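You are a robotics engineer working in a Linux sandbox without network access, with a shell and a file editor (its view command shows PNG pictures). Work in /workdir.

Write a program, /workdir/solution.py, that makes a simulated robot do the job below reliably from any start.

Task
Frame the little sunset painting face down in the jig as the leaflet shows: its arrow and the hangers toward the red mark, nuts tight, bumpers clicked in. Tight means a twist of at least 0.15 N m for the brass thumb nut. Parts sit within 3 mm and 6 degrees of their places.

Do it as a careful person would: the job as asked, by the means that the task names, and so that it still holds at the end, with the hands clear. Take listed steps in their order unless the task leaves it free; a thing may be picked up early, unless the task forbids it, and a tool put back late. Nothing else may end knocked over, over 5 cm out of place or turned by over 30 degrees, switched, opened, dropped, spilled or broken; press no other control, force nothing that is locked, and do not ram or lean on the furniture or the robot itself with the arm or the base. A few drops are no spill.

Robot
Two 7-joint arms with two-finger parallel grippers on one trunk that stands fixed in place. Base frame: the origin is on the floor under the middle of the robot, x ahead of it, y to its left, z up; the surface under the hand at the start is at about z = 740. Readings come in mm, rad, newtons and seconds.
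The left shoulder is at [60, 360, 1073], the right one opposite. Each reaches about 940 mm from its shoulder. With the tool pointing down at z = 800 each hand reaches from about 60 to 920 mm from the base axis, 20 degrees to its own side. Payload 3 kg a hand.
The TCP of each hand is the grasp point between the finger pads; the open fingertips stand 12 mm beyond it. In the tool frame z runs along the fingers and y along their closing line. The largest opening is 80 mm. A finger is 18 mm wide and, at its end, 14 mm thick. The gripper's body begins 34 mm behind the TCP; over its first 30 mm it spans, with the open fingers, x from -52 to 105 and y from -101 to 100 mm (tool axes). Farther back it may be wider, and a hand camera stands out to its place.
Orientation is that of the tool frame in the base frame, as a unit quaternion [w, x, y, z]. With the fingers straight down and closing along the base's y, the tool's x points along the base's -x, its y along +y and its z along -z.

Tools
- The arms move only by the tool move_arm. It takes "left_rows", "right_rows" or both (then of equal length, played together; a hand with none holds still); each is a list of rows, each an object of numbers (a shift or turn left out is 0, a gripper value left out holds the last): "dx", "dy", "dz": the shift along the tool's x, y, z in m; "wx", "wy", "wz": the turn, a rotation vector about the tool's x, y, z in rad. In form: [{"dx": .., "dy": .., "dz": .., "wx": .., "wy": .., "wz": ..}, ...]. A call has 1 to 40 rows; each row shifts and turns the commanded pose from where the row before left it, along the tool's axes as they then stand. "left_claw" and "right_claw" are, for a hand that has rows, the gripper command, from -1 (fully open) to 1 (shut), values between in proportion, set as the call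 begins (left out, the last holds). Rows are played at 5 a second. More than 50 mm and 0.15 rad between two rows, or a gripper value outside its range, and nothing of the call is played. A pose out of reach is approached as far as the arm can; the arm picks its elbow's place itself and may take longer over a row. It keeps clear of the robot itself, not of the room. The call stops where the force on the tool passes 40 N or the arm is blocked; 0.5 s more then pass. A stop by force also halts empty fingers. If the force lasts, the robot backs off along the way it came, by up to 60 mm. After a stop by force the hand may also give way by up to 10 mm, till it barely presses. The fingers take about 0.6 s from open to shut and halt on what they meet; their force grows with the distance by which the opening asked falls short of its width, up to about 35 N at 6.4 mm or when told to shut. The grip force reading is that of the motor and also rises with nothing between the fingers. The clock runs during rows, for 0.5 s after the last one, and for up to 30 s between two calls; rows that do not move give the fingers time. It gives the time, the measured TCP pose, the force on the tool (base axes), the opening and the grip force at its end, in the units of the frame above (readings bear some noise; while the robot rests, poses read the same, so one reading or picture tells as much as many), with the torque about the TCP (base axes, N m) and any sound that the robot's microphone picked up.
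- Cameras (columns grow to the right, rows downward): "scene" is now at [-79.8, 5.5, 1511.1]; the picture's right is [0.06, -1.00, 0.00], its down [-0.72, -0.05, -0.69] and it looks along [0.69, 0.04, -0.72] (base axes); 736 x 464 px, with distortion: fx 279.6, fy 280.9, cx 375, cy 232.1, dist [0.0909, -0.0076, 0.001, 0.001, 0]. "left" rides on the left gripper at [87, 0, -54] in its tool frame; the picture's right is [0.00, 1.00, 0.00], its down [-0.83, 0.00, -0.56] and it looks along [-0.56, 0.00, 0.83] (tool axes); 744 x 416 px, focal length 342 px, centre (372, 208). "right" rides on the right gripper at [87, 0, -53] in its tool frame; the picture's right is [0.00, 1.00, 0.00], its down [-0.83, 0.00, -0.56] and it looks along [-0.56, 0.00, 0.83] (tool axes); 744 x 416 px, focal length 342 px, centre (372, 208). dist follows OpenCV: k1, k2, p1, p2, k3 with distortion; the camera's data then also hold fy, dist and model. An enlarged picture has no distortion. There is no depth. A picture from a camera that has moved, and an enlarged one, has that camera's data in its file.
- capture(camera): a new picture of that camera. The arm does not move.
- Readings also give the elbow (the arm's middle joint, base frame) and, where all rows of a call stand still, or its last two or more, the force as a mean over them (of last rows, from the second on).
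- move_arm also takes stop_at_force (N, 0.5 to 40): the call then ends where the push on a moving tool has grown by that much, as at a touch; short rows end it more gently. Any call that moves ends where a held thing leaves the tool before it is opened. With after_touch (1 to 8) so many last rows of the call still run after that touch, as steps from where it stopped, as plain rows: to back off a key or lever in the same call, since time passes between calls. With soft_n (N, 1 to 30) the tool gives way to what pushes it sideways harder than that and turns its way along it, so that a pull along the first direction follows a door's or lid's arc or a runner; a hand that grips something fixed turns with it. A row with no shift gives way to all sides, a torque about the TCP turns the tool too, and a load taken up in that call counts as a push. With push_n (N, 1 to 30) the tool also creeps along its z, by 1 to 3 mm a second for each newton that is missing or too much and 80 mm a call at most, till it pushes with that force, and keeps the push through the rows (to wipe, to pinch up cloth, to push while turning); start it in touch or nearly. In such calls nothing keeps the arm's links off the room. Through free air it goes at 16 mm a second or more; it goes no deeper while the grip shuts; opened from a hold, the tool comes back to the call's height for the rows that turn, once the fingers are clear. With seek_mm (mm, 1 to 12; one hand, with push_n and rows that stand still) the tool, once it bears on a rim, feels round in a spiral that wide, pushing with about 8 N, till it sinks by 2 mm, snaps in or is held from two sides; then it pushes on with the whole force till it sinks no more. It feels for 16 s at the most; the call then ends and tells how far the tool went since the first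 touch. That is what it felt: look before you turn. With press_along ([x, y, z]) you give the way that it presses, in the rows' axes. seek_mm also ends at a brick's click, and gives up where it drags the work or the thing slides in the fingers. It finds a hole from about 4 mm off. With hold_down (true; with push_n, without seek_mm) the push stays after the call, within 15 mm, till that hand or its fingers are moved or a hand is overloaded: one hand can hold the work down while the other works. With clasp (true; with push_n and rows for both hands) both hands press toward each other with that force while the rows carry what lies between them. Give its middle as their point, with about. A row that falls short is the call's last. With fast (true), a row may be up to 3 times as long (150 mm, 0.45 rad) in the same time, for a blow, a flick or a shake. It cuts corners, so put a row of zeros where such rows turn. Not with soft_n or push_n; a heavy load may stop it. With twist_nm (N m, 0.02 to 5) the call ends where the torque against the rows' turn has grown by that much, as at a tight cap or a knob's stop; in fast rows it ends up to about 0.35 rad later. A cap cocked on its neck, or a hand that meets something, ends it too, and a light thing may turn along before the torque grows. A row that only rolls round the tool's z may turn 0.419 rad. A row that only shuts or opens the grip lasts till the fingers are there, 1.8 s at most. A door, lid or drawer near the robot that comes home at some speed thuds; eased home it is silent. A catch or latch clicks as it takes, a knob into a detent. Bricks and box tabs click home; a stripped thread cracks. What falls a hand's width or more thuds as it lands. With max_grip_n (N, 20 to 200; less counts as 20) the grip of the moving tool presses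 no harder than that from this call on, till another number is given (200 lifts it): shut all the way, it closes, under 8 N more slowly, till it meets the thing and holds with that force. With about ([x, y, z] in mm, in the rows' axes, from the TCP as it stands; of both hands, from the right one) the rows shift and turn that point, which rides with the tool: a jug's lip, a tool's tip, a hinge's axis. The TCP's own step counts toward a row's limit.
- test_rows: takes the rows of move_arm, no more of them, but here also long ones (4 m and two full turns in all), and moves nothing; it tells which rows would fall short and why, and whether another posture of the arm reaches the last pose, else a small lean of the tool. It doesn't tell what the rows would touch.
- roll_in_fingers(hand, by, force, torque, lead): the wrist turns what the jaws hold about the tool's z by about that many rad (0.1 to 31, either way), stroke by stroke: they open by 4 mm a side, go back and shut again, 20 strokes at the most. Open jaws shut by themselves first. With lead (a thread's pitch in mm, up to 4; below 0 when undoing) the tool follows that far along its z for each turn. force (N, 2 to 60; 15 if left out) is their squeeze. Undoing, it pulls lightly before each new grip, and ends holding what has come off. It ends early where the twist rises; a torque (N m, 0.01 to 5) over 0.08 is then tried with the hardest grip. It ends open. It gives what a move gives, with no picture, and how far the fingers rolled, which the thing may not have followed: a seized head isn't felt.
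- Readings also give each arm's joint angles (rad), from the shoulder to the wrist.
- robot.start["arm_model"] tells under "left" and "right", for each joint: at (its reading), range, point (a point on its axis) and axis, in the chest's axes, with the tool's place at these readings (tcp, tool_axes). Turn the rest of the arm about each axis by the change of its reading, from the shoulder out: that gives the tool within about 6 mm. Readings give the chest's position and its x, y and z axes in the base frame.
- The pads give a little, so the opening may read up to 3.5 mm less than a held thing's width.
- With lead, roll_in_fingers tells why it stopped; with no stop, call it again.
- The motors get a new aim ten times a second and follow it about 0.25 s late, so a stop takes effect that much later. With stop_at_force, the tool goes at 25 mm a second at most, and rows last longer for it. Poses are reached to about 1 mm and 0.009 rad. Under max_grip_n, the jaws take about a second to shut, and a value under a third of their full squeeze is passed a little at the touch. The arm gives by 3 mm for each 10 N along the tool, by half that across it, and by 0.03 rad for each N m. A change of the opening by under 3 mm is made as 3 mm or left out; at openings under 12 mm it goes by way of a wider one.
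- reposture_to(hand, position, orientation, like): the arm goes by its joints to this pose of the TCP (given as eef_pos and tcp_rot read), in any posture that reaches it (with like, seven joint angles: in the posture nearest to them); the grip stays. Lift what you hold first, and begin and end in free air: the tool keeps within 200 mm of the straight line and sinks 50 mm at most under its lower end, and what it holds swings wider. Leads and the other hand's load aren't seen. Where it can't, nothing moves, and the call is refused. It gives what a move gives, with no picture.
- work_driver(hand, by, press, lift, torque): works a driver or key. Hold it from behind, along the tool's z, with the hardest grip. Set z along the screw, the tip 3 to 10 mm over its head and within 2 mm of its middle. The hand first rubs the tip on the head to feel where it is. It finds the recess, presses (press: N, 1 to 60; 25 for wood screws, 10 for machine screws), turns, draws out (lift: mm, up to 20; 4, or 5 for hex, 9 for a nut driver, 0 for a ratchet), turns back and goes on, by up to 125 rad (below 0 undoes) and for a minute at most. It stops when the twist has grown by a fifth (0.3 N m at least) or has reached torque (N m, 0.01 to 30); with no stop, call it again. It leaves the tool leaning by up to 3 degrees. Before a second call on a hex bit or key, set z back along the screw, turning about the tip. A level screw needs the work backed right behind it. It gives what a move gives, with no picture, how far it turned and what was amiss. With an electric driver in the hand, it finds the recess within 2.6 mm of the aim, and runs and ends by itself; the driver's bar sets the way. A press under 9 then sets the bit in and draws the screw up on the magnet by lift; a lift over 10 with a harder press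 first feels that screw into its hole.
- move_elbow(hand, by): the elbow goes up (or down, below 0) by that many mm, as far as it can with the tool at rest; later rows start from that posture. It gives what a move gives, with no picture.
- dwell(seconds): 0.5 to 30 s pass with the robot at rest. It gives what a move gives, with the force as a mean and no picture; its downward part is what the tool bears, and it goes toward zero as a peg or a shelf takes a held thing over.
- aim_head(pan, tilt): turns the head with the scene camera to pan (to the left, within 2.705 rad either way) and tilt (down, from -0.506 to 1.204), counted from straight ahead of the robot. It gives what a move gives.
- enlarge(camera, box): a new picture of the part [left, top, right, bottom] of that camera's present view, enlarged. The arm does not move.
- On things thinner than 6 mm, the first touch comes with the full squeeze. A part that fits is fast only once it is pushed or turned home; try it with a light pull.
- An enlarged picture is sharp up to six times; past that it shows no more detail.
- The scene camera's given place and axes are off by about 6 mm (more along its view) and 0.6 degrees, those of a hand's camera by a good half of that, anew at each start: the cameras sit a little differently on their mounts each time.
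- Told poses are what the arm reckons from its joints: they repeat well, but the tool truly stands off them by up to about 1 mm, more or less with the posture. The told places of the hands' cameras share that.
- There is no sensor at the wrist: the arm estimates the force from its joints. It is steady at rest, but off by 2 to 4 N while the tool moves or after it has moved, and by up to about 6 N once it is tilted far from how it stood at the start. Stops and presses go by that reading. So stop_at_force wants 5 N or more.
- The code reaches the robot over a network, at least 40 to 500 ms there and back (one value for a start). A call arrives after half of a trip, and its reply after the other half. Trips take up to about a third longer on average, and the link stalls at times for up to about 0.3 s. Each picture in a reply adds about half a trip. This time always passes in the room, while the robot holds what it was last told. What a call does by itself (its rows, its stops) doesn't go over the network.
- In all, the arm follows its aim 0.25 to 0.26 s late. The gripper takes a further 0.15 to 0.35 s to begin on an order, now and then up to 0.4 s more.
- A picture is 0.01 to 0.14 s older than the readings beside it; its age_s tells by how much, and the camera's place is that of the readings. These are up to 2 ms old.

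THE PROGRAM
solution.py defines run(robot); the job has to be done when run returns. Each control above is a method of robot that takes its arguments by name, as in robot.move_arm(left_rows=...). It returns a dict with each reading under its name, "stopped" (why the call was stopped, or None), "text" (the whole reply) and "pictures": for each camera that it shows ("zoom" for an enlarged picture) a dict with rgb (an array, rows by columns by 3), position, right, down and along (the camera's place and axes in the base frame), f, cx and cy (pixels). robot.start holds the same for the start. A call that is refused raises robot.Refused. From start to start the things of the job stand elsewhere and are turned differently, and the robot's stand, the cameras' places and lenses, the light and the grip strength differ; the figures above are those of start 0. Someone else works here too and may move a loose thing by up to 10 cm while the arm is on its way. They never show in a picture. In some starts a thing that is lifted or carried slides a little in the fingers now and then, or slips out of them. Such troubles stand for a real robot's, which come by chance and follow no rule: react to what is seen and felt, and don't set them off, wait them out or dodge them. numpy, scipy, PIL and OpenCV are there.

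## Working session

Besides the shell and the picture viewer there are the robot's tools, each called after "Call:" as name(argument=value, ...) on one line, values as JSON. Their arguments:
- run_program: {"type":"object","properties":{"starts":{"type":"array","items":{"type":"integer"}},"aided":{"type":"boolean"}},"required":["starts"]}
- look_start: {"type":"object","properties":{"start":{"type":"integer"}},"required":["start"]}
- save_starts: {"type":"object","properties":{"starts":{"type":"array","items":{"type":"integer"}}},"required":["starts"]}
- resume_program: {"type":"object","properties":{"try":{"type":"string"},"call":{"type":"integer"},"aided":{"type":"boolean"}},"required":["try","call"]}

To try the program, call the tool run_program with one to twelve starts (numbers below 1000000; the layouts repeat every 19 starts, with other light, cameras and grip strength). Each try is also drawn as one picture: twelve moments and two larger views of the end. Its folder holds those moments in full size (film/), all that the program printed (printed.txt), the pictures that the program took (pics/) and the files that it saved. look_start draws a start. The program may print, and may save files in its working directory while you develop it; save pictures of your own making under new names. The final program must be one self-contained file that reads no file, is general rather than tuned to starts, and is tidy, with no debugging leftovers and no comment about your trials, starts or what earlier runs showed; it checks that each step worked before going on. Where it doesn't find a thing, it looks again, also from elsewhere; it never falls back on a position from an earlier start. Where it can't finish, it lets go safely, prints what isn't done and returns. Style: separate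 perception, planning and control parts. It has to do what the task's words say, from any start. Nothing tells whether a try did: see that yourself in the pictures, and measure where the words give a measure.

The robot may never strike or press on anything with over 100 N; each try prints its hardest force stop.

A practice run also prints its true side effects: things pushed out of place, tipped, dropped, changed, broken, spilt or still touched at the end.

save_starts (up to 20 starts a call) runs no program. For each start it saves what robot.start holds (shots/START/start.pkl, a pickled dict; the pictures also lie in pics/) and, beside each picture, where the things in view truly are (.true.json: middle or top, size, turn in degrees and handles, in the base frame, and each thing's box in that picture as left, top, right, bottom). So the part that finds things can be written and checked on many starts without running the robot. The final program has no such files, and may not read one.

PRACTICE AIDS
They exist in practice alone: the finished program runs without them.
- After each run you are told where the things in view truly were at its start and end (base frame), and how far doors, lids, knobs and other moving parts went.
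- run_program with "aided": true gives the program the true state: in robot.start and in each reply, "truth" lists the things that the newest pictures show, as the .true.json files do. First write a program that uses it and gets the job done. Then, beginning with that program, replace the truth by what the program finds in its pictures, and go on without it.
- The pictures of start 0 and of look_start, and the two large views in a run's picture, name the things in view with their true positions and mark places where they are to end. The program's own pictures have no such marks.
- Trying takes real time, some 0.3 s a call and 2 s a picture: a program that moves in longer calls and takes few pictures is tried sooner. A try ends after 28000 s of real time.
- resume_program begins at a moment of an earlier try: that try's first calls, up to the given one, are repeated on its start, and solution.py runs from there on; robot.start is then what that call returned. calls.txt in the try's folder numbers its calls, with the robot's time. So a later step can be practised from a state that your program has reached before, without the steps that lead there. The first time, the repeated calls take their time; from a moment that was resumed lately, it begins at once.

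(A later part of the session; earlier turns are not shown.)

```bash
cd /workdir; cat src/h_plan.py
```

```text
# =============================================================================
# Planning: how to take hold of a part, and where to put it down.
# =============================================================================

@dataclass(eq=False)
class Grip:
    """The tool's pose in a part's frame, and the width of the part between the pads."""
    tool: np.ndarray
    width: float
    cost: float = 0.0


@dataclass(eq=False)
class Plan:
    """Which arm takes a part and how, and where it goes. Without a place, it is only put down elsewhere."""
    part: Part
    arm: object
    grip: Grip
    opening: float
    place: tuple = None
    goal: np.ndarray = None


def leaning(yaw, lean):
    """The tool pointing down, but leaning so that its camera rises."""
    return turn(Z, yaw) @ turn(Y, lean) @ DOWN


def grips_from_above(tip, yaws, width, cost=0.0):
    """Grips with the middle of the fingertips at a point of the part."""
    return [Grip(shift(*tip) @ shift(z=6 * abs(math.sin(math.radians(lean)))) @ leaning(yaw, lean)
                 @ shift(z=-FINGER_TIP), width, cost + abs(lean) / 15) for yaw in yaws for lean in (0, -12, 12, -24, 24)]


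# The grips with which a part can be built in.
GRIPS = {
    **{bar: [grip for x in (0, -30, 30, -55, 55) if abs(x) < bar.high[0] - 55
             for grip in grips_from_above((x, BAR_WIDTH / 2, 7), (0, 180), BAR_WIDTH, abs(x) / 20)] for bar in BARS},
    PEG: grips_from_above((0, 0, -0.5), (0, 180), 10.5) + grips_from_above((0, 0, -0.5), (90, 270), 22, 3),
    CLIP: grips_from_above((2, 0, 0), (0, 180), 14),
    NUT: grips_from_above((0, 0, 3), range(0, 360, 30), 21.8),
    PAINTING: grips_from_above((0, 0, 6.5), (0, 180), CROSSBAR),
    BUMPER: grips_from_above((0, 0, 1), range(0, 360, 30), 14),
}
# The lines along which the fingers can close on a part: a point, the direction, the width and a cost.
HANDLES = {
    **{bar: [((x, BAR_WIDTH / 2, 13), Y, BAR_WIDTH, abs(x) / 20) for x in (0, -30, 30, -50, 50)] for bar in BARS},
    PEG: [((0, 0, 0), X, 22, 0), ((0, 0, 0), Y, 10.5, 0.5), ((0, 0, 0), Z, 13, 0)],
    CLIP: [((x, 0, 2.85), Y, 14, abs(x - 2) / 15) for x in (2, 17, -9)]
          + [((4.3, 0, 2.85), X, 42, 0.5), ((6, 0, 2.85), Z, 5.7, 1)],
    NUT: [((0, 0, 5.5), Z, 11, 2)],
    BUMPER: [((0, 0, 0), Z, 17, 1)],
}
LEAN_LIMITS = (-32, 46)  # beyond these the camera or the hand's body meets the table


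def handles(part):
    found = list(HANDLES.get(part.shape, ()))
    if part.shape in ROUND:
        up = part.pose[2, :3]
        yaws = range(0, 180, 30) if abs(up[2]) > 0.97 else [heading(up) + 90]
        middle = (0, 0, 7.1 if part.shape is NUT else 0)
        found += [(middle, turn(Z, yaw)[:3, 0], 2 * part.shape.high[0], 0) for yaw in yaws]
    return found


def lowest(shape, pose):
    return carry(pose, shape.corners)[:, 2].min()


def loose_grips(part):
    """The grips with which a part can be lifted as it lies."""
    grips = []
    for point, axis, width, cost in handles(part):
        point, line = carry(part.pose, point), part.pose[:3, :3] @ axis
        for y, lean in itertools.product((line, -line) if abs(line[2]) < 0.35 else (), (0, -12, 12, -24, 24, 36, 46)):
            z = unit(y * y[2] - Z)
            tool = from_axes(np.cross(y, z), y, z, point) @ turn(Y, lean) @ shift(z=-3)
            tips = lowest(finger_shape(round(width + 7)), tool)
            least = max(0.0, lowest(part.shape, part.pose) + 1.3 - tips)
            grips += [Grip(inverse(part.pose) @ raised(tool, least + more), width, cost + abs(lean) / 25 + more / 3)
                      for more in (0, 3, 6) if not more or tips + least + more < point[2] - 2]
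    return grips


def opening_for(world, part, grip):
    """How far the fingers can be open on their way down to a grip, or None if they cannot get there."""
    for spare in (12, 7):
        if world.admits(part.pose @ grip.tool, grip.width + spare, part):
            return grip.width + spare
    return None


def habit(arm, tools):
    """A cost that keeps a new plan near the one that an arm is already following."""
    return np.array([0.3 * min(1.0, angle_apart(tool, arm.pose) / 20) + 0.3 * arm.parked for tool in tools])


def upright(part):
    """Whether a part stands as it is built in, but for its heading."""
    _, lack, angle = stance(part)
    return lack == 0 and angle < 15


def plan_direct(world, arms, part, places):
    """A grip with which one arm can both take a part and build it in at one of the places."""
    if not upright(part):
        return None
    if part.pose[2, 2] < 0:
        part.pose = part.pose @ turn(X, 180)
    spins = range(0, 360, 30) if part.shape in ROUND else (0, 180) if part.shape is PEG else (0,)
    ends = [(place, world.goal(place) @ turn(Z, spin)) for place in places for spin in spins]
    grips = GRIPS[part.shape]
    picks = np.array([part.pose @ grip.tool for grip in grips])
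    costs = []
    for arm in arms:
        pick = arm.chain.solve(picks)[1] + [grip.cost for grip in grips] + habit(arm, picks)
        seat = arm.chain.solve([goal @ grip.tool for grip in grips for _, goal in ends])[1]
        costs.append(pick[:, None] + 2 * seat.reshape(len(grips), -1))
    costs, openings = np.array(costs), {}
    for a, g, e in zip(*np.unravel_index(np.argsort(costs, axis=None), costs.shape)):
        if costs[a, g, e] > 12:
            break
        if g not in openings:
            openings[g] = opening_for(world, part, grips[g])
        if openings[g] and world.admits(raised(ends[e][1] @ grips[g].tool, 8), grips[g].width + 8, part):
            return Plan(part, arms[a], grips[g], openings[g], *ends[e])
    return None


def rests(shape, grip):
    """The ways to put down a part in a grip: the quarter turns that it then lacks,
    the tool's lean, and the angle by which the part has to settle by itself."""
    for up, lack in stances(shape, np.cross(grip.tool[:3, 1], Z)):
        x, y, z = up @ grip.tool[:3, :3]
        needed = math.degrees(math.atan2(x, -z))
        lean = float(np.clip(needed, *LEAN_LIMITS))
        if abs(y) < 0.25 and abs(needed - lean) < 15:
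            yield lack, lean, abs(needed - lean)


def pick_options(world, arms, part):
    """The ways to lift a part and put it down again, the best first: the quarter turns
    that it then lacks, a plan without a goal, and the tool's lean at the end."""
    grips, options, openings = loose_grips(part), [], {}
    picks = [part.pose @ grip.tool for grip in grips]
    for arm in arms if grips else ():
        for grip, strain in zip(grips, arm.chain.solve(picks)[1] + habit(arm, picks)):
            options += [(20 * lack + settling / 4 + abs(lean) / 40 + grip.cost + strain, lack, arm, grip, lean)
                        for lack, lean, settling in rests(part.shape, grip) if strain < 9]
    for _, lack, arm, grip, lean in sorted(options, key=lambda option: option[0]):
        if grip not in openings:
            openings[grip] = opening_for(world, part, grip)
        if openings[grip]:
            yield lack, Plan(part, arm, grip, openings[grip]), lean


def landings(world, plan, lean, spots):
    """The poses in which a plan's arm can let its part go at the spots, the best first.
    spots are pairs of a point and a cost."""
    part, grip = plan.part, plan.grip
    goal = set_down(part.shape, leaning(0, lean) @ inverse(grip.tool), (0, 0, 0.3)).pose
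    goal = raised(goal, max(0.0, 1.3 - lowest(finger_shape(round(grip.width)), goal @ grip.tool)))
    goals = [shift(*point) @ turn(Z, yaw) @ goal for point, _ in spots for yaw in range(0, 360, 30)]
    if goals:
        costs = plan.arm.chain.solve(np.array(goals) @ grip.tool)[1] + np.repeat([cost for _, cost in spots], 12)
        for k in np.argsort(costs):
            if (costs[k] < 14 and world.admits(goals[k] @ grip.tool, grip.width + 14, part)
                    and world.clearance(Body(part.shape, raised(goals[k], 8)), part) > 6):
                yield goals[k], spots[k // 12][0]


def rated_spots(world, part, takers):
    """The free spots, each with a cost that is low if it is roomy, near and easy for one of the takers."""
    spots = world.free_spots(part, hook_room(world))
    if not spots:
        return []
    tools = [shift(*point + 15 * Z) @ leaning(yaw, 0) for point, _ in spots for yaw in (-60, 0, 60)]
    strains = np.min([arm.chain.solve(tools)[1].reshape(-1, 3).min(1) for arm in takers], axis=0)
    return [(point, min(strain, 6) + max(0, 55 - room) / 12 + np.linalg.norm(point - part.middle) / 400)
            for (point, room), strain in zip(spots, strains)]


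def plan_shift(world, arms, part, places=None):
    """A way to put a part down at a free spot, as nearly upright as can be. If it is
    due at one of the places, it has to be a step nearer to that from there."""
    def leads_on(goal, ground, lack):
        pose, part.pose = part.pose, laid_flat(Body(part.shape, goal), ground).pose
        if lack:
            good = next(pick_options(world, arms, part), (lack,))[0] < lack
        else:
            good = plan_direct(world, arms, part, places) is not None
        part.pose = pose
        return good

    seats = [world.goal(place) @ shift(z=15) @ leaning(yaw, 0) for place in places or () for yaw in range(0, 360, 90)]
    takers = [arm for arm in arms if seats and arm.chain.solve(seats)[1].min() < 4] or arms
    spots, tried = rated_spots(world, part, takers), collections.Counter()
    for lack, plan, lean in pick_options(world, arms, part):
        tried[plan.arm, lack] += 1
        if tried[plan.arm, lack] <= 2:
            for goal, point in itertools.islice(landings(world, plan, lean, spots), 12):
                if not places or leads_on(goal, point[2], lack):
                    plan.goal = goal
                    return plan
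    return None


def plan_room(world, arms, part):
    """A move that takes a neighbour away from a part that the fingers cannot get at."""
    gaps = {other: part.clearance(other, 60) for other in world.loose
            if other is not part and other.certain and other.shape in HANDLES}
    near = sorted((other for other in gaps if gaps[other] < 60), key=gaps.get)
    return next(filter(None, (plan_shift(world, arms, other) for other in near)), None)


def plan_clearing(world, arms, part):
    """The next move that gets a part out of the way."""
    plan = plan_shift(world, arms, part) or plan_room(world, arms, part)
    if plan is None:
        raise Setback(f"the {NAMES[part.shape]} cannot be moved out of the way", part.middle)
    return plan


def plan_for(world, arms, parts, places):
    """The next move that brings one of the parts to one of the places, or nearer to it."""
    parts = sorted(parts, key=lambda part: (part.failures, part.middle[1]))
    plans = itertools.chain((plan_direct(world, arms, part, places) for part in parts),
                            (plan_shift(world, arms, part, places) for part in parts),
                            (plan_room(world, arms, part) for part in parts))
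    plan = next(filter(None, plans), None)
    if plan is None:
        parts[0].failures += 1
        raise Setback(f"neither hand gets at the {NAMES[parts[0].shape]}", parts[0].middle)
    return plan


def plan_upright(world, arms, point, opening, *but):
    """The arm and the pose with which the tool stands upright at a point most easily."""
    tools = [shift(*point) @ leaning(yaw, 0) for yaw in range(0, 360, 30)]
    options = [(cost, arm, tool) for arm in arms
               for cost, tool in zip(arm.chain.solve(tools)[1] + habit(arm, tools), tools) if np.isfinite(cost)]
    for _, arm, tool in sorted(options, key=lambda option: option[0]):
        if world.admits(raised(tool, 3), opening, *but):
            return arm, tool
    raise Setback("neither hand gets at the frame", point)


def sight(target, span, yaw, lean):
    """The tool's pose from which its camera looks at a target, leaning from the vertical."""
    camera = leaning(yaw, angle_between(CAMERA[:3, 2], Z) - lean) @ CAMERA
    return placed(camera, target) @ shift(z=-span) @ inverse(CAMERA)


def plan_sight(world, arms, target, span, ways):
    """The arm and pose that look at a target most easily. ways are triples of yaw, lean and cost."""
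    tools = [sight(target, span, yaw, lean) for yaw, lean, _ in ways]
    options = []
    for arm in arms:
        joints, strain = arm.chain.solve(tools)
        costs = strain + [cost for *_, cost in ways] + 0.1 * np.abs(joints - arm.joints).max(1)
        options += [(cost, arm, tool) for cost, tool in zip(costs, tools) if np.isfinite(cost)]
    for _, arm, tool in sorted(options, key=lambda option: option[0]):
        if world is None or world.clearance(Body(PALM, tool), beyond=30) >= 30:
            return arm, tool
    return None, None


def from_above(yaw):
    return [(yaw, lean, (lean / 15) ** 2) for lean in range(-30, 31, 10)]


def slanting(yaw, lean):
    return [(yaw + turned, lean + more, abs(turned) / 20 + more / 10) for turned in (-20, 0, 20) for more in (0, 10, 20)]


# The painting lies face up on its rack. One hand hooks a finger under its end, tips it up,
# grips it and holds it out. The other takes it by the crossbar on its back.

def pitched(pitch):
    """The tool pointing along x and pitched down, with one finger above the other."""
    along, _, up = turn(Y, pitch)[:3, :3].T
    return from_axes(np.cross(up, along), up, along)


def hook_path(painting, aside):
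    """The tool's poses that put the lower finger under the painting's right end, and tip it up."""
    inward = painting.pose[:3, 1] * np.sign(painting.pose[1, 1])
    edge = (shift(*painting.pose[:3, 3] - PAINTING_THICKNESS * Z) @ turn(Z, heading(inward))
            @ shift(-PAINTING_HALF[1], aside))
    pivot, depth, steep, flat = PAINTING_HALF[1] + 46.7, 10.0, 48.0, 26.0

    def tool(tilt, pitch, below=0.0, back=0.0):
        prop = carry(shift(pivot) @ turn(Y, tilt), (depth - back - pivot, 0, -below))
        return edge @ shift(*prop) @ pitched(pitch) @ shift(0, 40, 6.5)

    return ([tool(0, steep, -22, 50), tool(0, steep, 3, depth + 4), tool(0, steep, 3)]
            + [tool(11 * k, steep + (flat - steep) * k) for k in np.linspace(0, 1, 5)])


def hook_bodies(painting, aside):
    return [Body(shape, tool) for tool in hook_path(painting, aside) for shape in (finger_shape(80), PALM)]


def hook_room(world):
    """The space that is to be kept free for taking the painting off its rack."""
    return [body for part in world.loose if part.shape is PAINTING and not upright(part) for body in hook_bodies(part, 0)]


def plan_hook(world, arms, painting):
    """The arm that hooks the painting, how far aside from the middle of its end, and the parts in the way."""
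    options = []
    for arm, aside in itertools.product(arms, (0, -15, 15, -30, 30)):
        strain = arm.chain.solve(hook_path(painting, aside))[1].max()
        touched = [other for other in world.bodies(painting) if np.isfinite(strain)
                   and min(body.clearance(other, 5) for body in hook_bodies(painting, aside)) < 3]
        if np.isfinite(strain) and all(other in world.loose for other in touched):
            options.append((strain + abs(aside) / 15 + 4 * len(touched), arm, aside, touched))
    return min(options, key=lambda option: option[0])[1:] if options else None


def plan_handover(world, giver, taker):
    """Where one arm holds the painting out, and the grip with which the other takes it."""
    tools = np.array([shift(x, 0, world.table + 280) @ turn(Z, yaw) @ pitched(pitch) @ turn(Z, 180)
                      for x in (500, 600, 700) for yaw in (-30, 0, 30, 45, 60) for pitch in (30, 45)])
    joints, strain = giver.chain.solve(tools)
    strain = strain + 0.5 * np.abs(joints - giver.joints).max(1)
    options = []
    for grip in GRIPS[PAINTING]:
        seat = taker.chain.solve([world.goal(("painting", 0)) @ grip.tool])[1][0]
        costs = strain + grip.cost + 2 * seat + np.maximum(
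            *(taker.chain.solve(tools @ giver.load.pose @ grip.tool @ shift(z=-back))[1] for back in (0, 100)))
        options.append((costs.min(), tools[costs.argmin()], grip))
    return min(options, key=lambda option: option[0])[1:]
```

```bash
cd /workdir; cat src/i_arm.py src/j_crew.py src/k_look.py
```

```text
# =============================================================================
# Control: the robot and its arms.
# =============================================================================

class Link:
    """The robot with its newest readings."""

    def __init__(self, robot):
        self.robot = robot
        self.readings = dict(robot.start)
        self.sounds = []

    def call(self, control, **arguments):
        reply = getattr(self.robot, control)(**arguments)
        self.readings.update(reply)
        self.sounds += [reply["heard"]] if reply.get("heard") else []
        return reply


class Arm:
    """One arm with its gripper and camera."""

    ROW_MM, ROW_DEGREES = 45.0, 8.0
    STICKING = np.array([1, 1, 1, 1, 4, 4, 5]) * 1e-3  # about how far each joint lags by friction, in rad
    settled = False

    def __init__(self, link, side):
        self.link, self.side = link, side
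        start = link.readings
        self.chain = Chain(start["arm_model"][side], from_axes(*start["chest axes"], start["chest position"]))
        self.mount = Mount()
        self.lens = start["pictures"][side]
        self.bias = np.zeros(3)  # from the told place of the tool to where its camera finds it
        self.aim = self.pose     # the pose last commanded
        self.load = None         # the thing held, with its pose in the tool's frame
        self.parked = False

    def reading(self, name):
        return np.array(self.link.readings[f"{self.side}_{name}"])

    @property
    def pose(self):
        pose = shift(*self.reading("eef_pos") + self.bias)
        pose[:3, :3] = Rotation.from_quat(np.roll(self.reading("tcp_rot"), -1)).as_matrix()
        return pose

    @property
    def joints(self):
        return self.reading("joint angles")

    @property
    def opening(self):
        return float(self.reading("grip_width"))

    @property
    def force(self):
        return self.reading("wrist_force")

    @property
    def twist(self):
        """The torque against a clockwise turn of the tool when it points down."""
        return float(self.reading("ft_torque")[2])

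    def rows_through(self, poses, step):
        rows, last = [], self.aim
        for pose in poses:
            whole = step_of(inverse(last) @ pose)
            count = max(1, math.ceil(max(np.linalg.norm(whole[:3]) / step,
                                         math.degrees(np.linalg.norm(whole[3:])) / self.ROW_DEGREES) - 1e-6))
            stops = [last @ nudge(whole * k / count) for k in range(count + 1)]
            rows += [step_of(inverse(a) @ b) for a, b in zip(stops, stops[1:])]
            last = pose
        names, scales = ("dx", "dy", "dz", "wx", "wy", "wz"), (1e-3,) * 3 + (1,) * 3
        return [dict(zip(names, (row * scales).tolist())) for row in rows]

    def move(self, *poses, step=ROW_MM, opening=None, rest=0, **options):
        """Goes straight through poses and stands still for some rows. Returns why it was stopped, or None."""
        rows = self.rows_through(poses, step) + [{"dz": 0.0}] * rest
        if opening is not None:
            options[f"{self.side}_claw"] = float(np.clip(1 - opening / 40, -1, 1))
        stopped = None
        while rows and not stopped:
            stopped = self.link.call("move_arm", **{f"{self.side}_rows": rows[:40]}, **options)["stopped"]
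            rows = rows[40:]
        self.aim = poses[-1] if poses else self.aim
        if stopped or "push_n" in options or distance(self.aim, self.pose) > 6 or angle_apart(self.aim, self.pose) > 3:
            self.aim = self.pose
        self.check_hold(stopped)
        return stopped

    def check_hold(self, stopped):
        """Notices when the load has left the fingers."""
        if self.load and stopped:
            self.link.call("dwell", seconds=1.0)
        if self.load and self.opening < 2.5:
            lost, self.load = Body(self.load.shape, self.pose @ self.load.pose), None
            raise Setback(f"the {NAMES[lost.shape]} slipped out of the fingers", lost.middle)

    def correct_load(self, height):
        """Takes note that the load hangs higher than thought, as a touch has shown."""
        self.load.pose = inverse(self.pose) @ raised(self.pose @ self.load.pose, np.clip(height, -4, 4))

    def let_go(self, spare=8.0):
        """Opens the fingers a little. Returns the body that they held."""
        body, self.load = Body(self.load.shape, self.pose @ self.load.pose), None
        self.move(rest=1, opening=self.opening + 1 + spare)
        return body

    def swing_to(self, joints, pose=None, splits=2):
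        """Goes to a posture, in several legs if the robot refuses to in one. Returns whether it got there."""
        pose = self.chain.forward(joints)[0][0] if pose is None else pose
        quaternion = np.roll(Rotation.from_matrix(pose[:3, :3]).as_quat(), 1)
        try:
            reply = self.link.call("reposture_to", hand=self.side, position=(pose[:3, 3] - self.bias).tolist(),
                                   orientation=quaternion.tolist(), like=joints.tolist())
        except self.link.robot.Refused:
            return (splits > 0 and self.swing_to((self.joints + joints) / 2, None, splits - 1)
                    and self.swing_to(joints, pose, splits - 1))
        self.aim, self.settled = self.pose, False
        self.check_hold(reply["stopped"])
        return not reply["stopped"] and distance(self.aim, pose) < 10

    def settle(self, pose, within=0.25, rounds=4):
        """Goes to a pose as exactly as it can. A dying wiggle frees the joints from their friction."""
        _, points, axes = self.chain.forward(self.joints)
        slopes = np.c_[np.cross(axes[0], self.pose[:3, 3] - points[0]) / 300, axes[0]].T
        swings = np.array(list(itertools.product((-1, 1), repeat=7))) * self.STICKING
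        own = swings @ (np.linalg.pinv(slopes) @ slopes)
        twist = slopes @ own[np.argmax(np.min(np.abs(own) / self.STICKING, axis=1))]
        twist = (twist.reshape(2, 3) * [[300], [1]] @ pose[:3, :3]).ravel()
        aim = pose @ inverse(self.pose) @ self.aim if self.settled else pose
        for _ in range(rounds):
            self.move(aim, *(aim @ nudge(twist * 2.5 * (-0.8) ** k) for k in range(10)), aim, rest=1)
            error = step_of(inverse(self.pose) @ pose)
            if np.linalg.norm((pose[:3, :3] @ error[:3])[:2]) < within and np.linalg.norm(error[3:]) < within / 50:
                break
            aim = self.aim @ nudge(error * (1, 1, 1, 0.6, 0.6, 0.6))
        self.settled = True

    def lower(self, depth, **options):
        """Goes straight down from where the tool was last told to be."""
        return self.move(raised(self.aim, -depth), **options)

    def roll(self, angle, step=0.4, rest=0, **options):
        """Turns the tool about its z by an angle in rad. Returns why it was stopped, or None."""
        count = max(1, math.ceil(abs(angle) / step))
        rows = [{"wz": angle / count}] * count + [{"wz": 0.0}] * rest
        stopped = self.link.call("move_arm", **{f"{self.side}_rows": rows}, **options)["stopped"]
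        self.aim = self.pose if stopped else self.aim @ turn(Z, math.degrees(angle))
        return stopped

    def roll_room(self):
        """How far the wrist can roll backward and forward, in rad."""
        sense = np.sign(self.chain.forward(self.joints)[2][0, 6] @ self.pose[:3, 2])
        return np.sort(sense * (self.chain.limits[6] - self.joints[6]))

    def feel_down(self, level):
        """Goes down to a height in short stages. Returns whether it got there without meeting anything."""
        while self.pose[2, 3] > level + 0.7:
            stopped = self.lower(min(2.5, self.pose[2, 3] - level), step=1.5, rest=1)
            if stopped or self.pose[2, 3] - self.aim[2, 3] > 2.2:
                return False
        return True

    def press(self, force, rest=3, **options):
        """Creeps straight down till the tool pushes with a force."""
        return self.move(rest=rest, push_n=force, press_along=(-self.pose[2, :3]).tolist(), **options)

    def look(self, points=None, margin=0.0):
        """A picture from the hand's camera: all of it, or enlarged to show points with a margin in mm."""
        if points is None:
            picture = self.link.call("capture", camera=self.side)["pictures"][self.side]
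        else:
            picture = self.link.call("enlarge", camera=self.side, box=self.box(points, margin))["pictures"]["zoom"]
        view = View(picture, self.mount, self.opening)
        change = view.tool[:3, 3] - self.pose[:3, 3]
        self.bias, self.aim = self.bias + change, shift(*change) @ self.aim
        return view

    def box(self, points, margin):
        size = np.array(self.lens["rgb"].shape[1::-1], float)
        local = carry(inverse(self.pose @ inverse(self.mount.tool) @ self.mount.correction), points)
        scale = self.lens["f"] / np.maximum(local[:, 2:], 20)
        pixels = local[:, :2] * scale + (self.lens["cx"], self.lens["cy"])
        low, high = np.clip([(pixels - margin * scale).min(0), (pixels + margin * scale).max(0)], 0, size)
        half = size * np.clip(np.max((high - low) / size), 1 / 6, 1) / 2
        middle = np.clip((low + high) / 2, half, size - half)
        return np.clip([middle - half, middle + half], 0, size).ravel().tolist()


class Crew:
    """Both arms, and how they get about over the table."""

    CRUISE = 135.0  # the tool's height over the table between two places

    def __init__(self, robot):
        self.link = Link(robot)
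        self.arms = self.left, self.right = [Arm(self.link, side) for side in ("left", "right")]
        self.world = None

    def other(self, arm):
        return self.right if arm is self.left else self.left

    def cruising(self, pose):
        """The pose over this one at the height for travel."""
        return pose if self.world is None else raised(pose, max(0.0, self.world.table + self.CRUISE - pose[2, 3]))

    def rise(self, arm):
        if distance(self.cruising(arm.pose), arm.pose) > 10:
            arm.move(self.cruising(arm.pose))

    def park(self, arm):
        if not arm.parked:
            self.swing(arm, shift(*arm.chain.points[0] * (1, 1.45, 1) + (270, 0, -20)) @ DOWN)
            arm.parked = True

    def travel(self, arm, pose, alone=True):
        """Takes the tool to the travel height over a pose, in the posture that suits that pose."""
        if alone:
            self.park(self.other(arm))
        arm.parked = False
        self.swing(arm, pose)

    def swing(self, arm, pose):
        target = self.cruising(pose)
        joints, strain = arm.chain.solve([pose, target])
        followed, reached = arm.chain.follow(target[None], joints[0], rounds=12)
        joints = followed[0] if reached[0] and np.isfinite(strain[0]) else joints[1]
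        if distance(arm.pose, target) < 1 and angle_apart(arm.pose, target) < 1:
            return
        self.rise(arm)
        if self.free_swing(arm, joints) and arm.swing_to(joints, target):
            return
        for wrist in (arm.joints[6], joints[6]):
            arm.swing_to(np.r_[(arm.joints[0] + joints[0]) / 2, -0.15, 0, 2.2, 0, 0.8, wrist])
        if not arm.swing_to(joints, target):
            raise Setback(f"the {arm.side} arm does not get where it should")

    def free_swing(self, arm, joints):
        """Whether the hand and its load stay clear of everything while the joints run to these angles."""
        if self.world is None:
            return True
        riders = [Body(PALM, np.eye(4)), Body(finger_shape(round(arm.opening)), np.eye(4))]
        riders += [arm.load] if arm.load else []
        tools = arm.chain.forward(np.linspace(arm.joints, joints, 16))[0]
        gaps = [min(self.world.clearance(Body(rider.shape, tool @ rider.pose), beyond=25) for rider in riders)
                for tool in tools]
        return min(gaps) >= min(gaps[0], gaps[-1], 25) - 3

    def view_of(self, arms, target, span, ways):
        """Takes one of the arms to look at a target. Returns the arm, or None if neither can."""
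        arm, tool = plan_sight(self.world, arms, target, span, ways)
        if arm:
            self.travel(arm, tool)
            arm.move(tool, rest=2)
        return arm


# =============================================================================
# Control: looking about.
# =============================================================================

def spot_jig(crew):
    """Looks for the jig from one place after another. Returns the view that shows it."""
    height = 750.0
    for arm, x, y, span, yaw in ((crew.left, 600, 100, 470, 0), (crew.right, 550, -100, 470, 0),
                                 (crew.left, 650, 250, 420, 180), (crew.right, 650, -250, 420, 180),
                                 (crew.left, 500, 400, 420, 0), (crew.right, 500, -400, 420, 0)):
        if crew.view_of([arm], (x, y, height), span, [(yaw, lean, abs(lean - 15) / 10) for lean in range(-25, 36, 10)]):
            view = arm.look()
            jig = find_jig(view, height)
            if jig:
                crew.world = World(jig)
                return view
    raise Setback("the jig is nowhere to be seen")


def survey(crew):
    """Finds the jig, calibrates both cameras on it, and finds the other things."""
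    tops, slants, fingers = [], [spot_jig(crew)], []
    world, jig = crew.world, crew.world.jig
    crew.view_of([crew.left], carry(jig.pose, (310, 0, 50)), 420, slanting(0, 45))
    behind = crew.left.look()
    for arm, rows, sides in ((crew.left, (60, 400), ((-90, 35), (-25, 45))),
                             (crew.right, (-180, -420), ((90, 40), (25, 45)))):
        for x, y, yaw in ((-80, rows[0], 0), (-80, rows[1], 0), (100, rows[1], 180), (100, rows[0], 180)):
            if crew.view_of([arm], carry(jig.pose, (x, y, -7)), 330, from_above(yaw)):
                tops.append(arm.look())
        fingers.append(arm.look(carry(arm.pose, box_corners((-9, 9), (-56, 56), (-8, 11)))))
        for yaw, lean in sides:
            if crew.view_of([arm], jig.pose[:3, 3], 290, slanting(yaw, lean)):
                slants.append(arm.look())
    jig.pose = calibrate(jig, tops + slants).body.pose
    for view in fingers:
        calibrate_fingers(view)
    world.fixtures += filter(None, [find_leaflet(behind, jig), find_easel_kit(tops, jig)])
    take_stock(world, tops + slants, world.about_jig)
    world.top = np.vstack([body.corners for body in world.bodies() if body.shape is not LEAFLET])
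    settle_doubts(crew, LIES)


def take_stock(world, views, wanted):
    """Brings what is known of the loose things up to date at the places that are wanted."""
    for part in [part for part in world.loose if wanted(part.middle)]:
        screens = world.screens(part)
        showing = views_of(part.middle + 0.3 * Z * np.ptp(part.corners[:, 2]), views, screens)
        prior = Prior(part.pose, (2, 2, 1), (2, 2, 4))
        if not part.certain or showing and fit(part, showing, (2, 1.5, 1), prior, screens).support < 0.45:
            world.loose.remove(part)
    painting = world.missing(PAINTING) and find_painting(views, world.table)
    if painting:
        rack = set_down(RACK, turn(Z, heading(painting.pose[:3, 0])), (*painting.pose[:2, 3], world.table))
        world.fixtures = [body for body in world.fixtures if body.shape is not RACK] + [rack]
        world.loose.append(Part(PAINTING, painting.pose))
    if not any(body.shape is BOARD for body in world.fixtures):
        world.fixtures += filter(None, [find_board(views, world.table, [world.jig, *world.screens()])])
    if any(world.missing(shape) for shape in BARS):
        for match in find_bars(views, world.table, [body for body in world.bodies() if body.shape is not LEAFLET]):
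            if world.missing(match.body.shape) > 0:
                world.loose.append(Part(match.body.shape, match.body.pose, max(match.support, 0.6)))
    if any(world.missing(shape) > 0 for shape in LIES):
        for match in find_small(views, world.bodies(), world.table, wanted):
            world.loose.append(Part(match.body.shape, match.body.pose, match.support,
                                    views_of(match.body.middle - 6 * Z, views, world.screens(), 3)))


def rescan(crew, point, radius=165.0, yaws=(0, 180)):
    """Looks over the surroundings of a point again, from two sides."""
    world, views = crew.world, []
    point = np.r_[point[:2], ground_under(point, world.bodies(), world.table)]
    for yaw in yaws:
        arm = crew.view_of(crew.arms, point, 140 + 1.15 * radius, from_above(yaw))
        if arm:
            arm.move(rest=1, opening=80)
            views.append(arm.look(point[None], radius + 20))
            show("rescan", views[-1])
    take_stock(world, views, lambda spot: np.linalg.norm((spot - point)[:2]) < radius)
    world.adopt()


def settle_doubts(crew, shapes):
    """Looks closely at what might be missing parts of these kinds."""
    world = crew.world
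    while True:
        doubts = [part for part in world.loose if not part.certain and part.shape in shapes and world.missing(part.shape) > 0]
        if not doubts:
            return
        point = max(doubts, key=lambda part: part.support).middle
        rescan(crew, point, 30.0)
        world.loose = [part for part in world.loose if part.certain or np.linalg.norm((part.middle - point)[:2]) > 30]


def search(crew, shape):
    """Looks for a missing part over the whole work place, and again from other sides. Returns whether one turned up."""
    world, missing = crew.world, crew.world.missing(shape)
    settle_doubts(crew, [shape])
    points = [carry(world.jig.pose, (x, y, 0)) for y in (-200, 0, -400, 200, 420) for x in (-90, 110)]
    for yaws, point in itertools.product(((40, 220), (-70, 110)), points):
        if world.missing(shape) < missing:
            break
        rescan(crew, point, 160.0, yaws)
        settle_doubts(crew, [shape])
    return world.missing(shape) < missing


def examine(world, arm, part, thorough=False):
    """Looks closely at a loose part and brings its pose up to date."""
    view = arm.look(part.corners, 20 if thorough else 14)
    earlier = part.views if stance(part)[2] > 3 else []
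    match = refit([view, *earlier], part, world.bodies(part), world.table, thorough)
    note("examine", view, match, part.pose)
    if match.support < 0.5:
        world.loose.remove(part)
        raise Setback(f"the {NAMES[part.shape]} is not where it was", part.middle)
    part.pose, part.support, part.views = match.body.pose, max(match.support, 0.6), [view, *earlier[:2]]


def check_load(arm, view):
    """Finds how the held part truly sits in the fingers."""
    guess = Body(arm.load.shape, view.tool @ arm.load.pose)
    tilt = 0.1 if guess.shape in ROUND else 1.0
    prior = Prior(guess.pose, (1.5, 0.1, 0.02), (0.1, tilt, 0.5), view.tool[:3, :3])
    match = fit(guess, [view], (2, 1.5, 1, 0.7, 0.5, 0.4), prior, play=0.01)
    note("load", view, match, guess.pose)
    arm.load = Body(guess.shape, inverse(view.tool) @ alike(match.body, guess.pose))


def sight_hosts(world, view, place, screens):
    """Brings the bars round a place up to date, as they show from this posture of the arm."""
    for host in world.hosts(place):
        match = sighted(view, host, [*screens, *world.screens(host)])
        note("sighted", view, match, host.pose)
        host.pose = match.body.pose


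def sight_part(world, arm, place, height=0.0):
    """Looks at the part in a place, which should stand about so high over it. Returns how high it does."""
    body = world.built.pop(place)
    world.fast.discard(place)
    view = arm.look(body.corners, 22)
    sight_hosts(world, view, place, [body])
    guess = Body(body.shape, alike(Body(body.shape, raised(world.goal(place), height)), body.pose))
    play, about = (0.3, (0.5, 0.5, 2)) if body.shape in PROUD else (1.0, (1, 1, 4))
    matches = [sighted(view, Body(body.shape, raised(guess.pose, more)), world.screens(), (play, play, 3), about)
               for more in ((0, 3, 6) if body.shape in PROUD else (0,))]
    match = max(matches, key=lambda match: match.merit)
    note("seated", view, match, guess.pose)
    if match.support < 0.45 or not world.sits(match.body, place):
        raise Setback(f"the {NAMES[body.shape]} is not in its place", guess.middle)
    world.built[place] = match.body
    return match.body.pose[2, 3] - world.goal(place)[2, 3]
```

```bash
cd /workdir; cat src/l_skills.py src/m_job.py
```

```text
# =============================================================================
# Control: taking parts, putting them down and building them in.
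# =============================================================================

def take(crew, plan):
    """Picks a part up and lifts it clear. Returns False if it lies otherwise than planned for."""
    world, arm, part, grip = crew.world, plan.arm, plan.part, plan.grip
    planned = part.pose
    crew.travel(arm, part.pose @ grip.tool)
    arm.move(rest=1, opening=plan.opening)
    examine(world, arm, part, thorough=True)
    if (distance(part.pose, planned) > 6 or angle_apart(part.pose, planned) > 12
            or not world.admits(raised(part.pose @ grip.tool, 0.5), plan.opening, part)):
        return False
    arm.move(raised(part.pose @ grip.tool, 40), rest=2)
    examine(world, arm, part)
    tool = part.pose @ grip.tool
    drop = tool[2, 3] - arm.pose[2, 3]
    aim = raised(arm.aim, drop) @ inverse(raised(arm.pose, drop)) @ tool
    if arm.move(raised(aim, 25), aim, step=10, stop_at_force=12) and distance(arm.pose, tool) > 2.5:
        raise Setback(f"something is in the way of the {NAMES[part.shape]}", part.middle)
    offset = (inverse(arm.pose) @ tool)[:3, 3] * (1, 0, 1)
    arm.move(rest=1, opening=0)
    say("closed", arm.opening, grip.width, offset)
    if abs(arm.opening + 1.2 - grip.width) > 3:
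        arm.move(rest=1, opening=plan.opening)
        raise Setback(f"the fingers missed the {NAMES[part.shape]}", part.middle)
    world.loose.remove(part)
    arm.load = Body(part.shape, shift(*offset) @ inverse(grip.tool))
    arm.lower(-40, step=20, rest=1)
    check_load(arm, arm.look(carry(arm.pose, arm.load.corners), 6))
    return True


def put_down(crew, plan):
    """Sets the load down at a free spot, and looks how it has come to lie."""
    world, arm, part = crew.world, plan.arm, plan.part
    tool = plan.goal @ plan.grip.tool
    crew.travel(arm, tool)
    arm.move(raised(tool, 25))
    arm.move(tool, step=5, stop_at_force=12, rest=1)
    body = arm.let_go(10)
    part.pose, part.views = laid_flat(body, ground_under(body.middle, world.bodies(), world.table)).pose, []
    world.loose.append(part)
    arm.move(raised(arm.aim, 40), raised(placed(swing(tool[:3, 2], -Z) @ tool, tool[:3, 3]), 90), rest=2)
    examine(world, arm, part, thorough=True)


def hover(crew, plan, height):
    """Holds the load over its place and looks at both. Returns the tool's pose for that place."""
    world, arm = crew.world, plan.arm
    spin = inverse(world.goal(plan.place)) @ plan.goal
    arm.move(raised(plan.goal, height) @ inverse(arm.load.pose), rest=2)
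    corners = arm.load.shape.corners
    view = arm.look(np.vstack([carry(arm.pose @ arm.load.pose, corners), carry(raised(plan.goal, 6), corners)]), 14)
    check_load(arm, view)
    sight_hosts(world, view, plan.place, [Body(arm.load.shape, view.tool @ arm.load.pose)])
    plan.goal = world.goal(plan.place) @ spin
    return plan.goal @ inverse(arm.load.pose)


TIGHT = 0.17  # N m that a nut has to show, a little more than is asked
# For each kind of part, heights over its place: where it meets the rim, where it is surely in, where it is let go.
ENTRIES = {PEG: (13.0, 9.0, 7.0), PAINTING: (16.4, 12.0, -0.5), CLIP: (20.0, 14.5, 1.0),
           NUT: (14.3, 9.5, 6.5), BUMPER: (HOLE_DEPTH, 4.5, 3.0)}


def enter(crew, plan):
    """Brings the load into its pocket or hole, or onto its stud."""
    arm, shape = plan.arm, plan.part.shape
    rim, inside, release = ENTRIES[shape]
    crew.travel(arm, plan.goal @ inverse(arm.load.pose))
    for attempt in range(5):
        tool = hover(crew, plan, rim + 15)
        arm.move(raised(tool, rim + 4))
        arm.settle(raised(tool, rim + 3))
        e0 = step_of(inverse(plan.goal) @ arm.pose @ arm.load.pose) * K
        entered = arm.feel_down(tool[2, 3] + inside)
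        touched = arm.pose[2, 3] - tool[2, 3]
        say("enter", entered, e0[[0, 1, 5]], touched, arm.force[2])
        if not entered and attempt >= (2 if shape is PEG else 0):
            arm.press(6, seek_mm=3)
            entered = arm.pose[2, 3] - tool[2, 3] < inside + 1.5
            say("seek", entered, step_of(inverse(plan.goal) @ arm.pose @ arm.load.pose) * K)
        if entered:
            arm.feel_down(tool[2, 3] + release)
            return
        arm.correct_load(rim - touched)
    raise Setback(f"the {NAMES[shape]} does not go into its place")


def clicks_home(arm):
    """Presses harder and harder till there is a snap. Returns whether there was one."""
    arm.link.sounds.clear()
    for force in (14, 21, 28):
        arm.press(force, rest=8)
        say("press", force, arm.force[2], arm.pose[2, 3], *arm.link.sounds)
        if any("snap" in sound or "click" in sound for sound in arm.link.sounds):
            return True
    return False


def seat(crew, plan):
    """Builds in a part other than a bar, and looks whether it is in its place."""
    world, arm, place, shape = crew.world, plan.arm, plan.place, plan.part.shape
    enter(crew, plan)
    clicked = shape is BUMPER and clicks_home(arm)
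    if shape is BUMPER:
        arm.lower(-2)
    arm.let_go()
    world.built[place] = Body(shape, plan.goal)
    arm.lower(-60 if shape is PAINTING else -35, step=12, rest=2)
    height = sight_part(world, arm, place, 2.0 * (shape is NUT))
    say("seated", height)
    if clicked or shape is PEG and height < 1.2:
        world.fast.add(place)


def seat_bar(crew, plan):
    """Lays a bar into the jig and slides it against the blocks."""
    world, arm, shape = crew.world, plan.arm, plan.part.shape

    def jig_shift(view, bar):
        """How the jig seems displaced from this posture of the arm."""
        return sighted(view, world.jig, [bar, *world.bodies(world.jig)]).body.pose @ inverse(world.jig.pose)

    crew.travel(arm, plan.goal @ inverse(arm.load.pose))
    for _ in range(3):
        arm.move(raised(plan.goal, 35) @ inverse(arm.load.pose), rest=2)
        view = arm.look()
        check_load(arm, view)
        tool = jig_shift(view, Body(shape, view.tool @ arm.load.pose)) @ plan.goal @ inverse(arm.load.pose)
        arm.move(raised(tool, 25))
        arm.settle(raised(tool, 24))
        arm.lower(arm.pose[2, 3] - tool[2, 3] + 1.5, step=3, stop_at_force=12)
        height = arm.pose[2, 3] - tool[2, 3]
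        say("down", height, arm.force)
        if height < 2.0:
            break
        arm.correct_load(-height)
    else:
        raise Setback(f"the {NAMES[shape]} does not go down into the jig")
    arm.move(shift(*-2 * plan.goal[:3, 1]) @ arm.aim, step=1, rest=1)
    arm.let_go(10)
    arm.lower(-45, step=15, rest=2)
    view = arm.look()
    local = jig_shift(view, Body(shape, plan.goal))
    match = sighted(view, Body(shape, local @ plan.goal), world.bodies(), about=(0.02, 0.02, 1))
    note("seated", view, match, local @ plan.goal)
    pose = inverse(local) @ match.body.pose
    say("result", match.support, step_of(inverse(plan.goal) @ pose) * K)
    if match.support < 0.5:
        raise Setback(f"the {NAMES[shape]} is not in its place", plan.goal[:3, 3])
    if distance(pose, plan.goal) < 1.6 and angle_apart(pose, plan.goal) < 1:
        world.built[plan.place] = Body(shape, pose)
    else:
        world.loose.append(Part(shape, pose))


def carry_out(crew, plan):
    """Takes a part where a plan says. If it does not go in there, it goes back where it lay."""
    plan.part.failures += 1
    if take(crew, plan):
        try:
            (put_down if plan.place is None else seat_bar if plan.part.shape in BARS else seat)(crew, plan)
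        except Setback:
            if plan.arm.load:
                plan.goal = plan.part.pose
                put_down(crew, plan)
            raise
    plan.part.failures -= 1


def press_home(crew, place):
    """Presses on a peg or a bumper with the tips of the shut fingers."""
    world, body = crew.world, crew.world.built[place]
    arm, tool = plan_upright(world, crew.arms, body.middle + (body.shape.high[2] + FINGER_TIP) * Z, 0, body)
    crew.travel(arm, tool)
    arm.move(raised(tool, 30), opening=0)
    arm.move(raised(tool, 3), step=10)
    clicked = clicks_home(arm)
    arm.lower(-35, step=12)
    arm.move(rest=2, opening=40)
    if sight_part(world, arm, place) > 1.5 and not clicked:
        raise Setback(f"the {NAMES[body.shape]} does not go home")
    world.fast.add(place)


def square_clip(crew, side):
    """Turns a clip square to its bar, by shutting the fingers on its long end."""
    world, place = crew.world, ("clip", side)
    tools = [world.goal(place) @ grip.tool for grip in grips_from_above((21, 0, 1.5), (0, 180), 14)]
    costs = np.array([arm.chain.solve(tools)[1] for arm in crew.arms]) + [angle_between(tool[:3, 2], -Z) for tool in tools]
    a, t = np.unravel_index(costs.argmin(), costs.shape)
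    arm, tool = crew.arms[a], tools[t]
    crew.travel(arm, tool)
    arm.move(raised(tool, 25), opening=26)
    arm.move(tool, step=8, stop_at_force=12)
    arm.move(rest=1, opening=0)
    arm.move(rest=1, opening=26)
    arm.lower(-35, step=12)


def tighten(crew, place):
    """Runs a nut down its stud stroke by stroke, and turns on till it holds the twist asked for."""
    world, nut, wide = crew.world, crew.world.built[place], 33.0
    grip = (3.5 + FINGER_TIP) * Z
    arm, tool = plan_upright(world, crew.arms, nut.pose[:3, 3] + grip, wide, nut)

    def come_over():
        crew.travel(arm, tool)
        arm.move(raised(tool, 35), opening=wide, rest=2)
        return sight_part(world, arm, place, nut.pose[2, 3] - world.goal(place)[2, 3] - 2)

    def take_hold(height):
        arm.roll(arm.roll_room()[0] + 0.35)
        point = world.goal(place)[:3, 3] + grip + max(height, 0) * Z
        arm.move(placed(swing(arm.aim[:3, 2], -Z) @ arm.aim, point), step=12)
        arm.move(rest=1, opening=0)
        if abs(arm.opening - 20) > 3:
            raise Setback("the fingers missed the nut", point)

    height = come_over()
    clip = sighted(arm.look(nut.corners, 30), world.built["clip", place[1]], [nut], (1, 1, 0.02), (0.02, 0.02, 5))
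    say("clip", clip.support, angle_apart(clip.body.pose, world.goal(("clip", place[1]))), "nut", height)
    if height > 1.5 and abs(heading((inverse(world.goal(("clip", place[1]))) @ clip.body.pose)[:3, 0])) > 3:
        square_clip(crew, place[1])
        height = come_over()
    for _ in range(math.ceil(max(height, 0) / 0.65) + 2):
        take_hold(height)
        stopped = arm.roll(5.2, twist_nm=0.22)
        arm.move(rest=1, opening=wide)
        height -= 0.65
        if stopped and height < 2:
            break
    take_hold(0)
    twists = []
    for _ in range(14):
        arm.roll(0.1, rest=2)
        twists.append(arm.twist)
    arm.move(rest=1, opening=wide)
    arm.lower(-35, step=12, rest=2)
    height = sight_part(world, arm, place, -1)
    say("tight", height, max(twists), np.mean(twists))
    if height > 1.5 or max(twists) < TIGHT:
        raise Setback("the nut is not tight yet")
    world.fast.add(place)


def sight_painting(world, arm, painting):
    """Brings the pose of the painting on its rack up to date."""
    view = arm.look()
    match = fit(painting, [view], (4, 3, 2, 1.5, 1), lying(painting.pose, 0.1), world.screens(painting))
    note("hook", view, match, painting.pose)
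    say("painting", match.support)
    if match.support < 0.4:
        world.loose.remove(painting)
        raise Setback("the painting is not where it was", painting.middle)
    painting.pose = match.body.pose


def hook_painting(crew, arm, painting, aside):
    """Lifts the painting off its rack by its end."""
    world = crew.world
    crew.travel(arm, raised(hook_path(painting, aside)[0], 60))
    arm.move(rest=1, opening=80)
    for height in (40, 0):
        arm.move(raised(hook_path(painting, aside)[0], height), step=20, rest=2)
        sight_painting(world, arm, painting)
    path = hook_path(painting, aside)
    if arm.move(*path[:3], step=6, rest=1, stop_at_force=12):
        arm.move(path[1], path[0], step=10)
        raise Setback("something is in the way under the painting", painting.middle)
    arm.move(*path[3:], step=8)
    arm.move(rest=2, opening=0)
    if abs(arm.opening - PAINTING_THICKNESS) > 3:
        arm.move(rest=1, opening=80)
        arm.move(*path[::-1], step=8)
        raise Setback("the fingers missed the painting", painting.middle)
    world.loose.remove(painting)
    arm.load = Body(PAINTING, placed(np.round(inverse(path[-1]) @ painting.pose), (0, 8, 80)))
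    arm.load.pose[0, 3] = (inverse(path[-1]) @ painting.pose)[0, 3]
    arm.lower(-120, step=20, rest=1)
    check_load(arm, arm.look())


def hand_over(crew, giver):
    """Turns the painting over and passes it to the other hand. Returns the grip of that hand."""
    taker = crew.other(giver)
    pose, grip = plan_handover(crew.world, giver, taker)
    crew.swing(giver, pose)
    offered = Body(PAINTING, giver.pose @ giver.load.pose)
    crew.travel(taker, offered.pose @ grip.tool @ shift(z=-100), alone=False)
    taker.move(rest=1, opening=40)
    for back in (45, 0):
        view = taker.look()
        match = fit(offered, [view], (6, 4, 3, 2, 1.5, 1, 0.7), Prior(offered.pose, (5, 5, 5), (3, 3, 3)))
        note("offer", view, match, offered.pose)
        say("offer", match.support, step_of(inverse(offered.pose) @ match.body.pose) * K)
        giver.check_hold(None)
        offered = match.body
        taker.move(offered.pose @ grip.tool @ shift(z=-back), step=15, rest=2)
    offset = (inverse(taker.pose) @ offered.pose @ grip.tool)[:3, 3] * (1, 0, 1)
    taker.move(rest=1, opening=0)
    if abs(taker.opening + 1 - CROSSBAR) > 3:
        taker.move(rest=1, opening=40)
        taker.move(taker.aim @ shift(z=-100))
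        return None
    taker.load = Body(PAINTING, shift(*offset) @ inverse(grip.tool))
    giver.let_go(35)
    giver.move(giver.aim @ shift(z=-120), step=25)
    check_load(taker, taker.look())
    return grip


# =============================================================================
# The job.
# =============================================================================

class Stuck(Exception):
    """The job cannot be taken any further."""


def frame_painting(crew, painting):
    """Takes the painting from its rack, turns it over and lays it into the frame."""
    world, place = crew.world, ("painting", 0)
    hook = plan_hook(world, crew.arms, painting)
    if hook is None:
        raise Setback("no finger gets under the painting", painting.middle)
    giver, aside, in_the_way = hook
    if in_the_way:
        return carry_out(crew, plan_clearing(world, crew.arms, in_the_way[0]))
    hook_painting(crew, giver, painting, aside)
    grip = next(filter(None, (hand_over(crew, giver) for _ in range(3))), None)
    if grip is None:
        raise Stuck("the other hand cannot take the painting")
    seat(crew, Plan(painting, crew.other(giver), grip, CROSSBAR, place, world.goal(place)))


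def advance(crew):
    """Does the next thing that is due. Returns False when nothing is left to do."""
    world, arms = crew.world, crew.arms
    for place, body in world.built.items():
        if body.shape in PROUD and place not in world.fast:
            (tighten if body.shape is NUT else press_home)(crew, place)
            return True
    if world.step() is None:
        return False
    shape, places = world.step()
    known = [part for part in world.loose if part.certain]
    parts = [part for part in known if part.shape is shape]
    strays = [part for part in known if part.shape in LIES and shape not in LIES and world.in_jig(part)]
    if strays:
        carry_out(crew, plan_clearing(world, arms, strays[0]))
    elif not parts:
        if not search(crew, shape):
            raise Stuck(f"no {NAMES[shape]} is to be found")
    elif shape is PAINTING and not upright(parts[0]):
        frame_painting(crew, parts[0])
    else:
        carry_out(crew, plan_for(world, arms, parts, places))
    return True


def build(crew):
    """Goes through the leaflet. After a setback it looks again, and goes on from what it finds."""
    setbacks, point = 0, None
    for _ in range(150):
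        try:
            if point is not None:
                point, around = None, point
                rescan(crew, around)
            if not advance(crew):
                return
            stage(crew)
        except Setback as setback:
            print(f"Setback: {setback}.")
            setbacks, point = setbacks + 1, setback.point
            if setbacks > 25:
                raise Stuck(setback) from setback
    raise Stuck("it takes too many moves")


def withdraw(crew):
    """Sets down whatever is still held, and takes both hands clear."""
    for arm in crew.arms:
        with contextlib.suppress(Setback, crew.link.robot.Refused):
            if arm.load:
                arm.lower(arm.pose[2, 3] - crew.world.table, step=5, stop_at_force=10)
                arm.let_go(30)
            crew.park(arm)


def undone(world):
    """What the job still lacks."""
    lacks = [(shape, place, world is not None and place in world.built) for shape, places in STEPS for place in places]
    return [f"{NAMES[shape]} not {'fast' if built else 'in place'}" for shape, place, built in lacks
            if not built or shape in PROUD and place not in world.fast]


def run(robot):
    crew = Crew(robot)
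    try:
        survey(crew)
        build(crew)
    except (Setback, Stuck, robot.Refused) as reason:
        print(f"Stopped: {reason}.")
    finally:
        withdraw(crew)
    lacks = undone(crew.world)
    print("Not done: " + ", ".join(lacks) + "." if lacks else "The painting is framed.")
```

```bash
cd /workdir/runs; cat 035_start2/printed.txt | cut -c1-200 | tail -50; ls 035_start2 | grep -v pkl | tail -30 | tr '\n' ' '
```

```text
result 0.8472469199350701 [ 0.81 -0.58  0.   -0.    0.   -0.09]
[124 d16] short bar [731. 551. 761.] left lean 0 w26 -> ('bar', 3)
closed 25.6 26.0 [-0.06  0.    0.36]
Setback: the short bar slipped out of the fingers.
[145 d21] short bar [762. 388. 760.] left lean 0 w26 -> ('bar', 3)
closed 25.6 26.0 [ 0.07 -0.    0.11]
down 0.04323097721248814 [0.6 0.6 3. ]
result 0.8366642509241372 [-0.01 -0.5   0.   -0.   -0.   -0.04]
CHECKPOINT bars call 168 t=302.4 real=608
[168 d26] peg [ 674. -388.  747.] right lean 2 w10 -> ('peg', 2)
closed 10.0 10.5 [ 0.03  0.   -0.17]
enter True [ 0.21 -0.12  0.23] 9.22283504894142 1.5
seated 1.9548408093813805
press 14 13.7 785.354361050613
press 21 21.8 785.354361050613
press 28 27.9 785.2543610506129
Setback: the peg does not go home.
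press 14 13.8 785.2410173386436
press 21 19.8 785.1410173386436
press 28 28.1 785.1410173386436
Setback: the peg does not go home.
press 14 13.1 785.7080565488259
press 21 21.1 785.6080565488259
press 28 27.3 785.6080565488259
Setback: the peg does not go home.
press 14 13.4 785.2298456989912
press 21 19.8 785.2298456989912
press 28 27.7 785.2298456989912
Setback: the peg does not go home.
press 14 14.1 785.0099330966036
press 21 20.4 785.0099330966036
press 28 26.4 785.0099330966036
Setback: the peg does not go home.
press 14 13.2 785.1432727624973
press 21 21.6 785.1432727624973
press 28 29.7 785.1432727624973
[253 d53] peg [ 535. -191.  755.] left lean 1 w10 -> ('peg', 1)
closed 10.2 10.5 [-0.11 -0.    0.29]
enter True [-0.18 -0.24 -0.09] 8.724626895048914 1.2
seated 0.5660041836648588
[281 d62] peg [ 615. -110.  755.] left lean 2 w10 -> ('peg', 0)
closed 10.0 10.5 [-0.25 -0.    0.34]
enter True [-0.03 -0.12 -0.23] 9.435421333556178 1.2
seated 0.5898352767519555
[305 d71] peg [836.  26. 748.] left lean 24 w10 -> ('peg', 3)
closed 10.7 10.5 [-0.12  0.    0.1 ]
enter True [ 0.15  0.6  -0.1 ] 8.903850131539343 2.2
Setback: the peg is not in its place.
Stopped: no peg is to be found.
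Not done: peg not in place, painting not in place, clip not in place, clip not in place, clip not in place, clip not in place, nut not in place, nut not in place, nut not in place, nut not in place, b
d100_rescan.jpg d101_rescan.jpg d102_rescan.jpg d103_rescan.jpg d104_rescan.jpg d105_rescan.jpg d106_rescan.jpg d107_rescan.jpg d108_rescan.jpg d109_rescan.jpg d110_rescan.jpg d111_rescan.jpg d112_rescan.jpg d113_rescan.jpg d114_rescan.jpg d115_rescan.jpg d116_rescan.jpg d117_rescan.jpg d118_rescan.jpg d119_rescan.jpg d120_rescan.jpg d121_rescan.jpg d122_rescan.jpg d123_rescan.jpg d124_rescan.jpg film film.png pics printed.txt solution.py 
```

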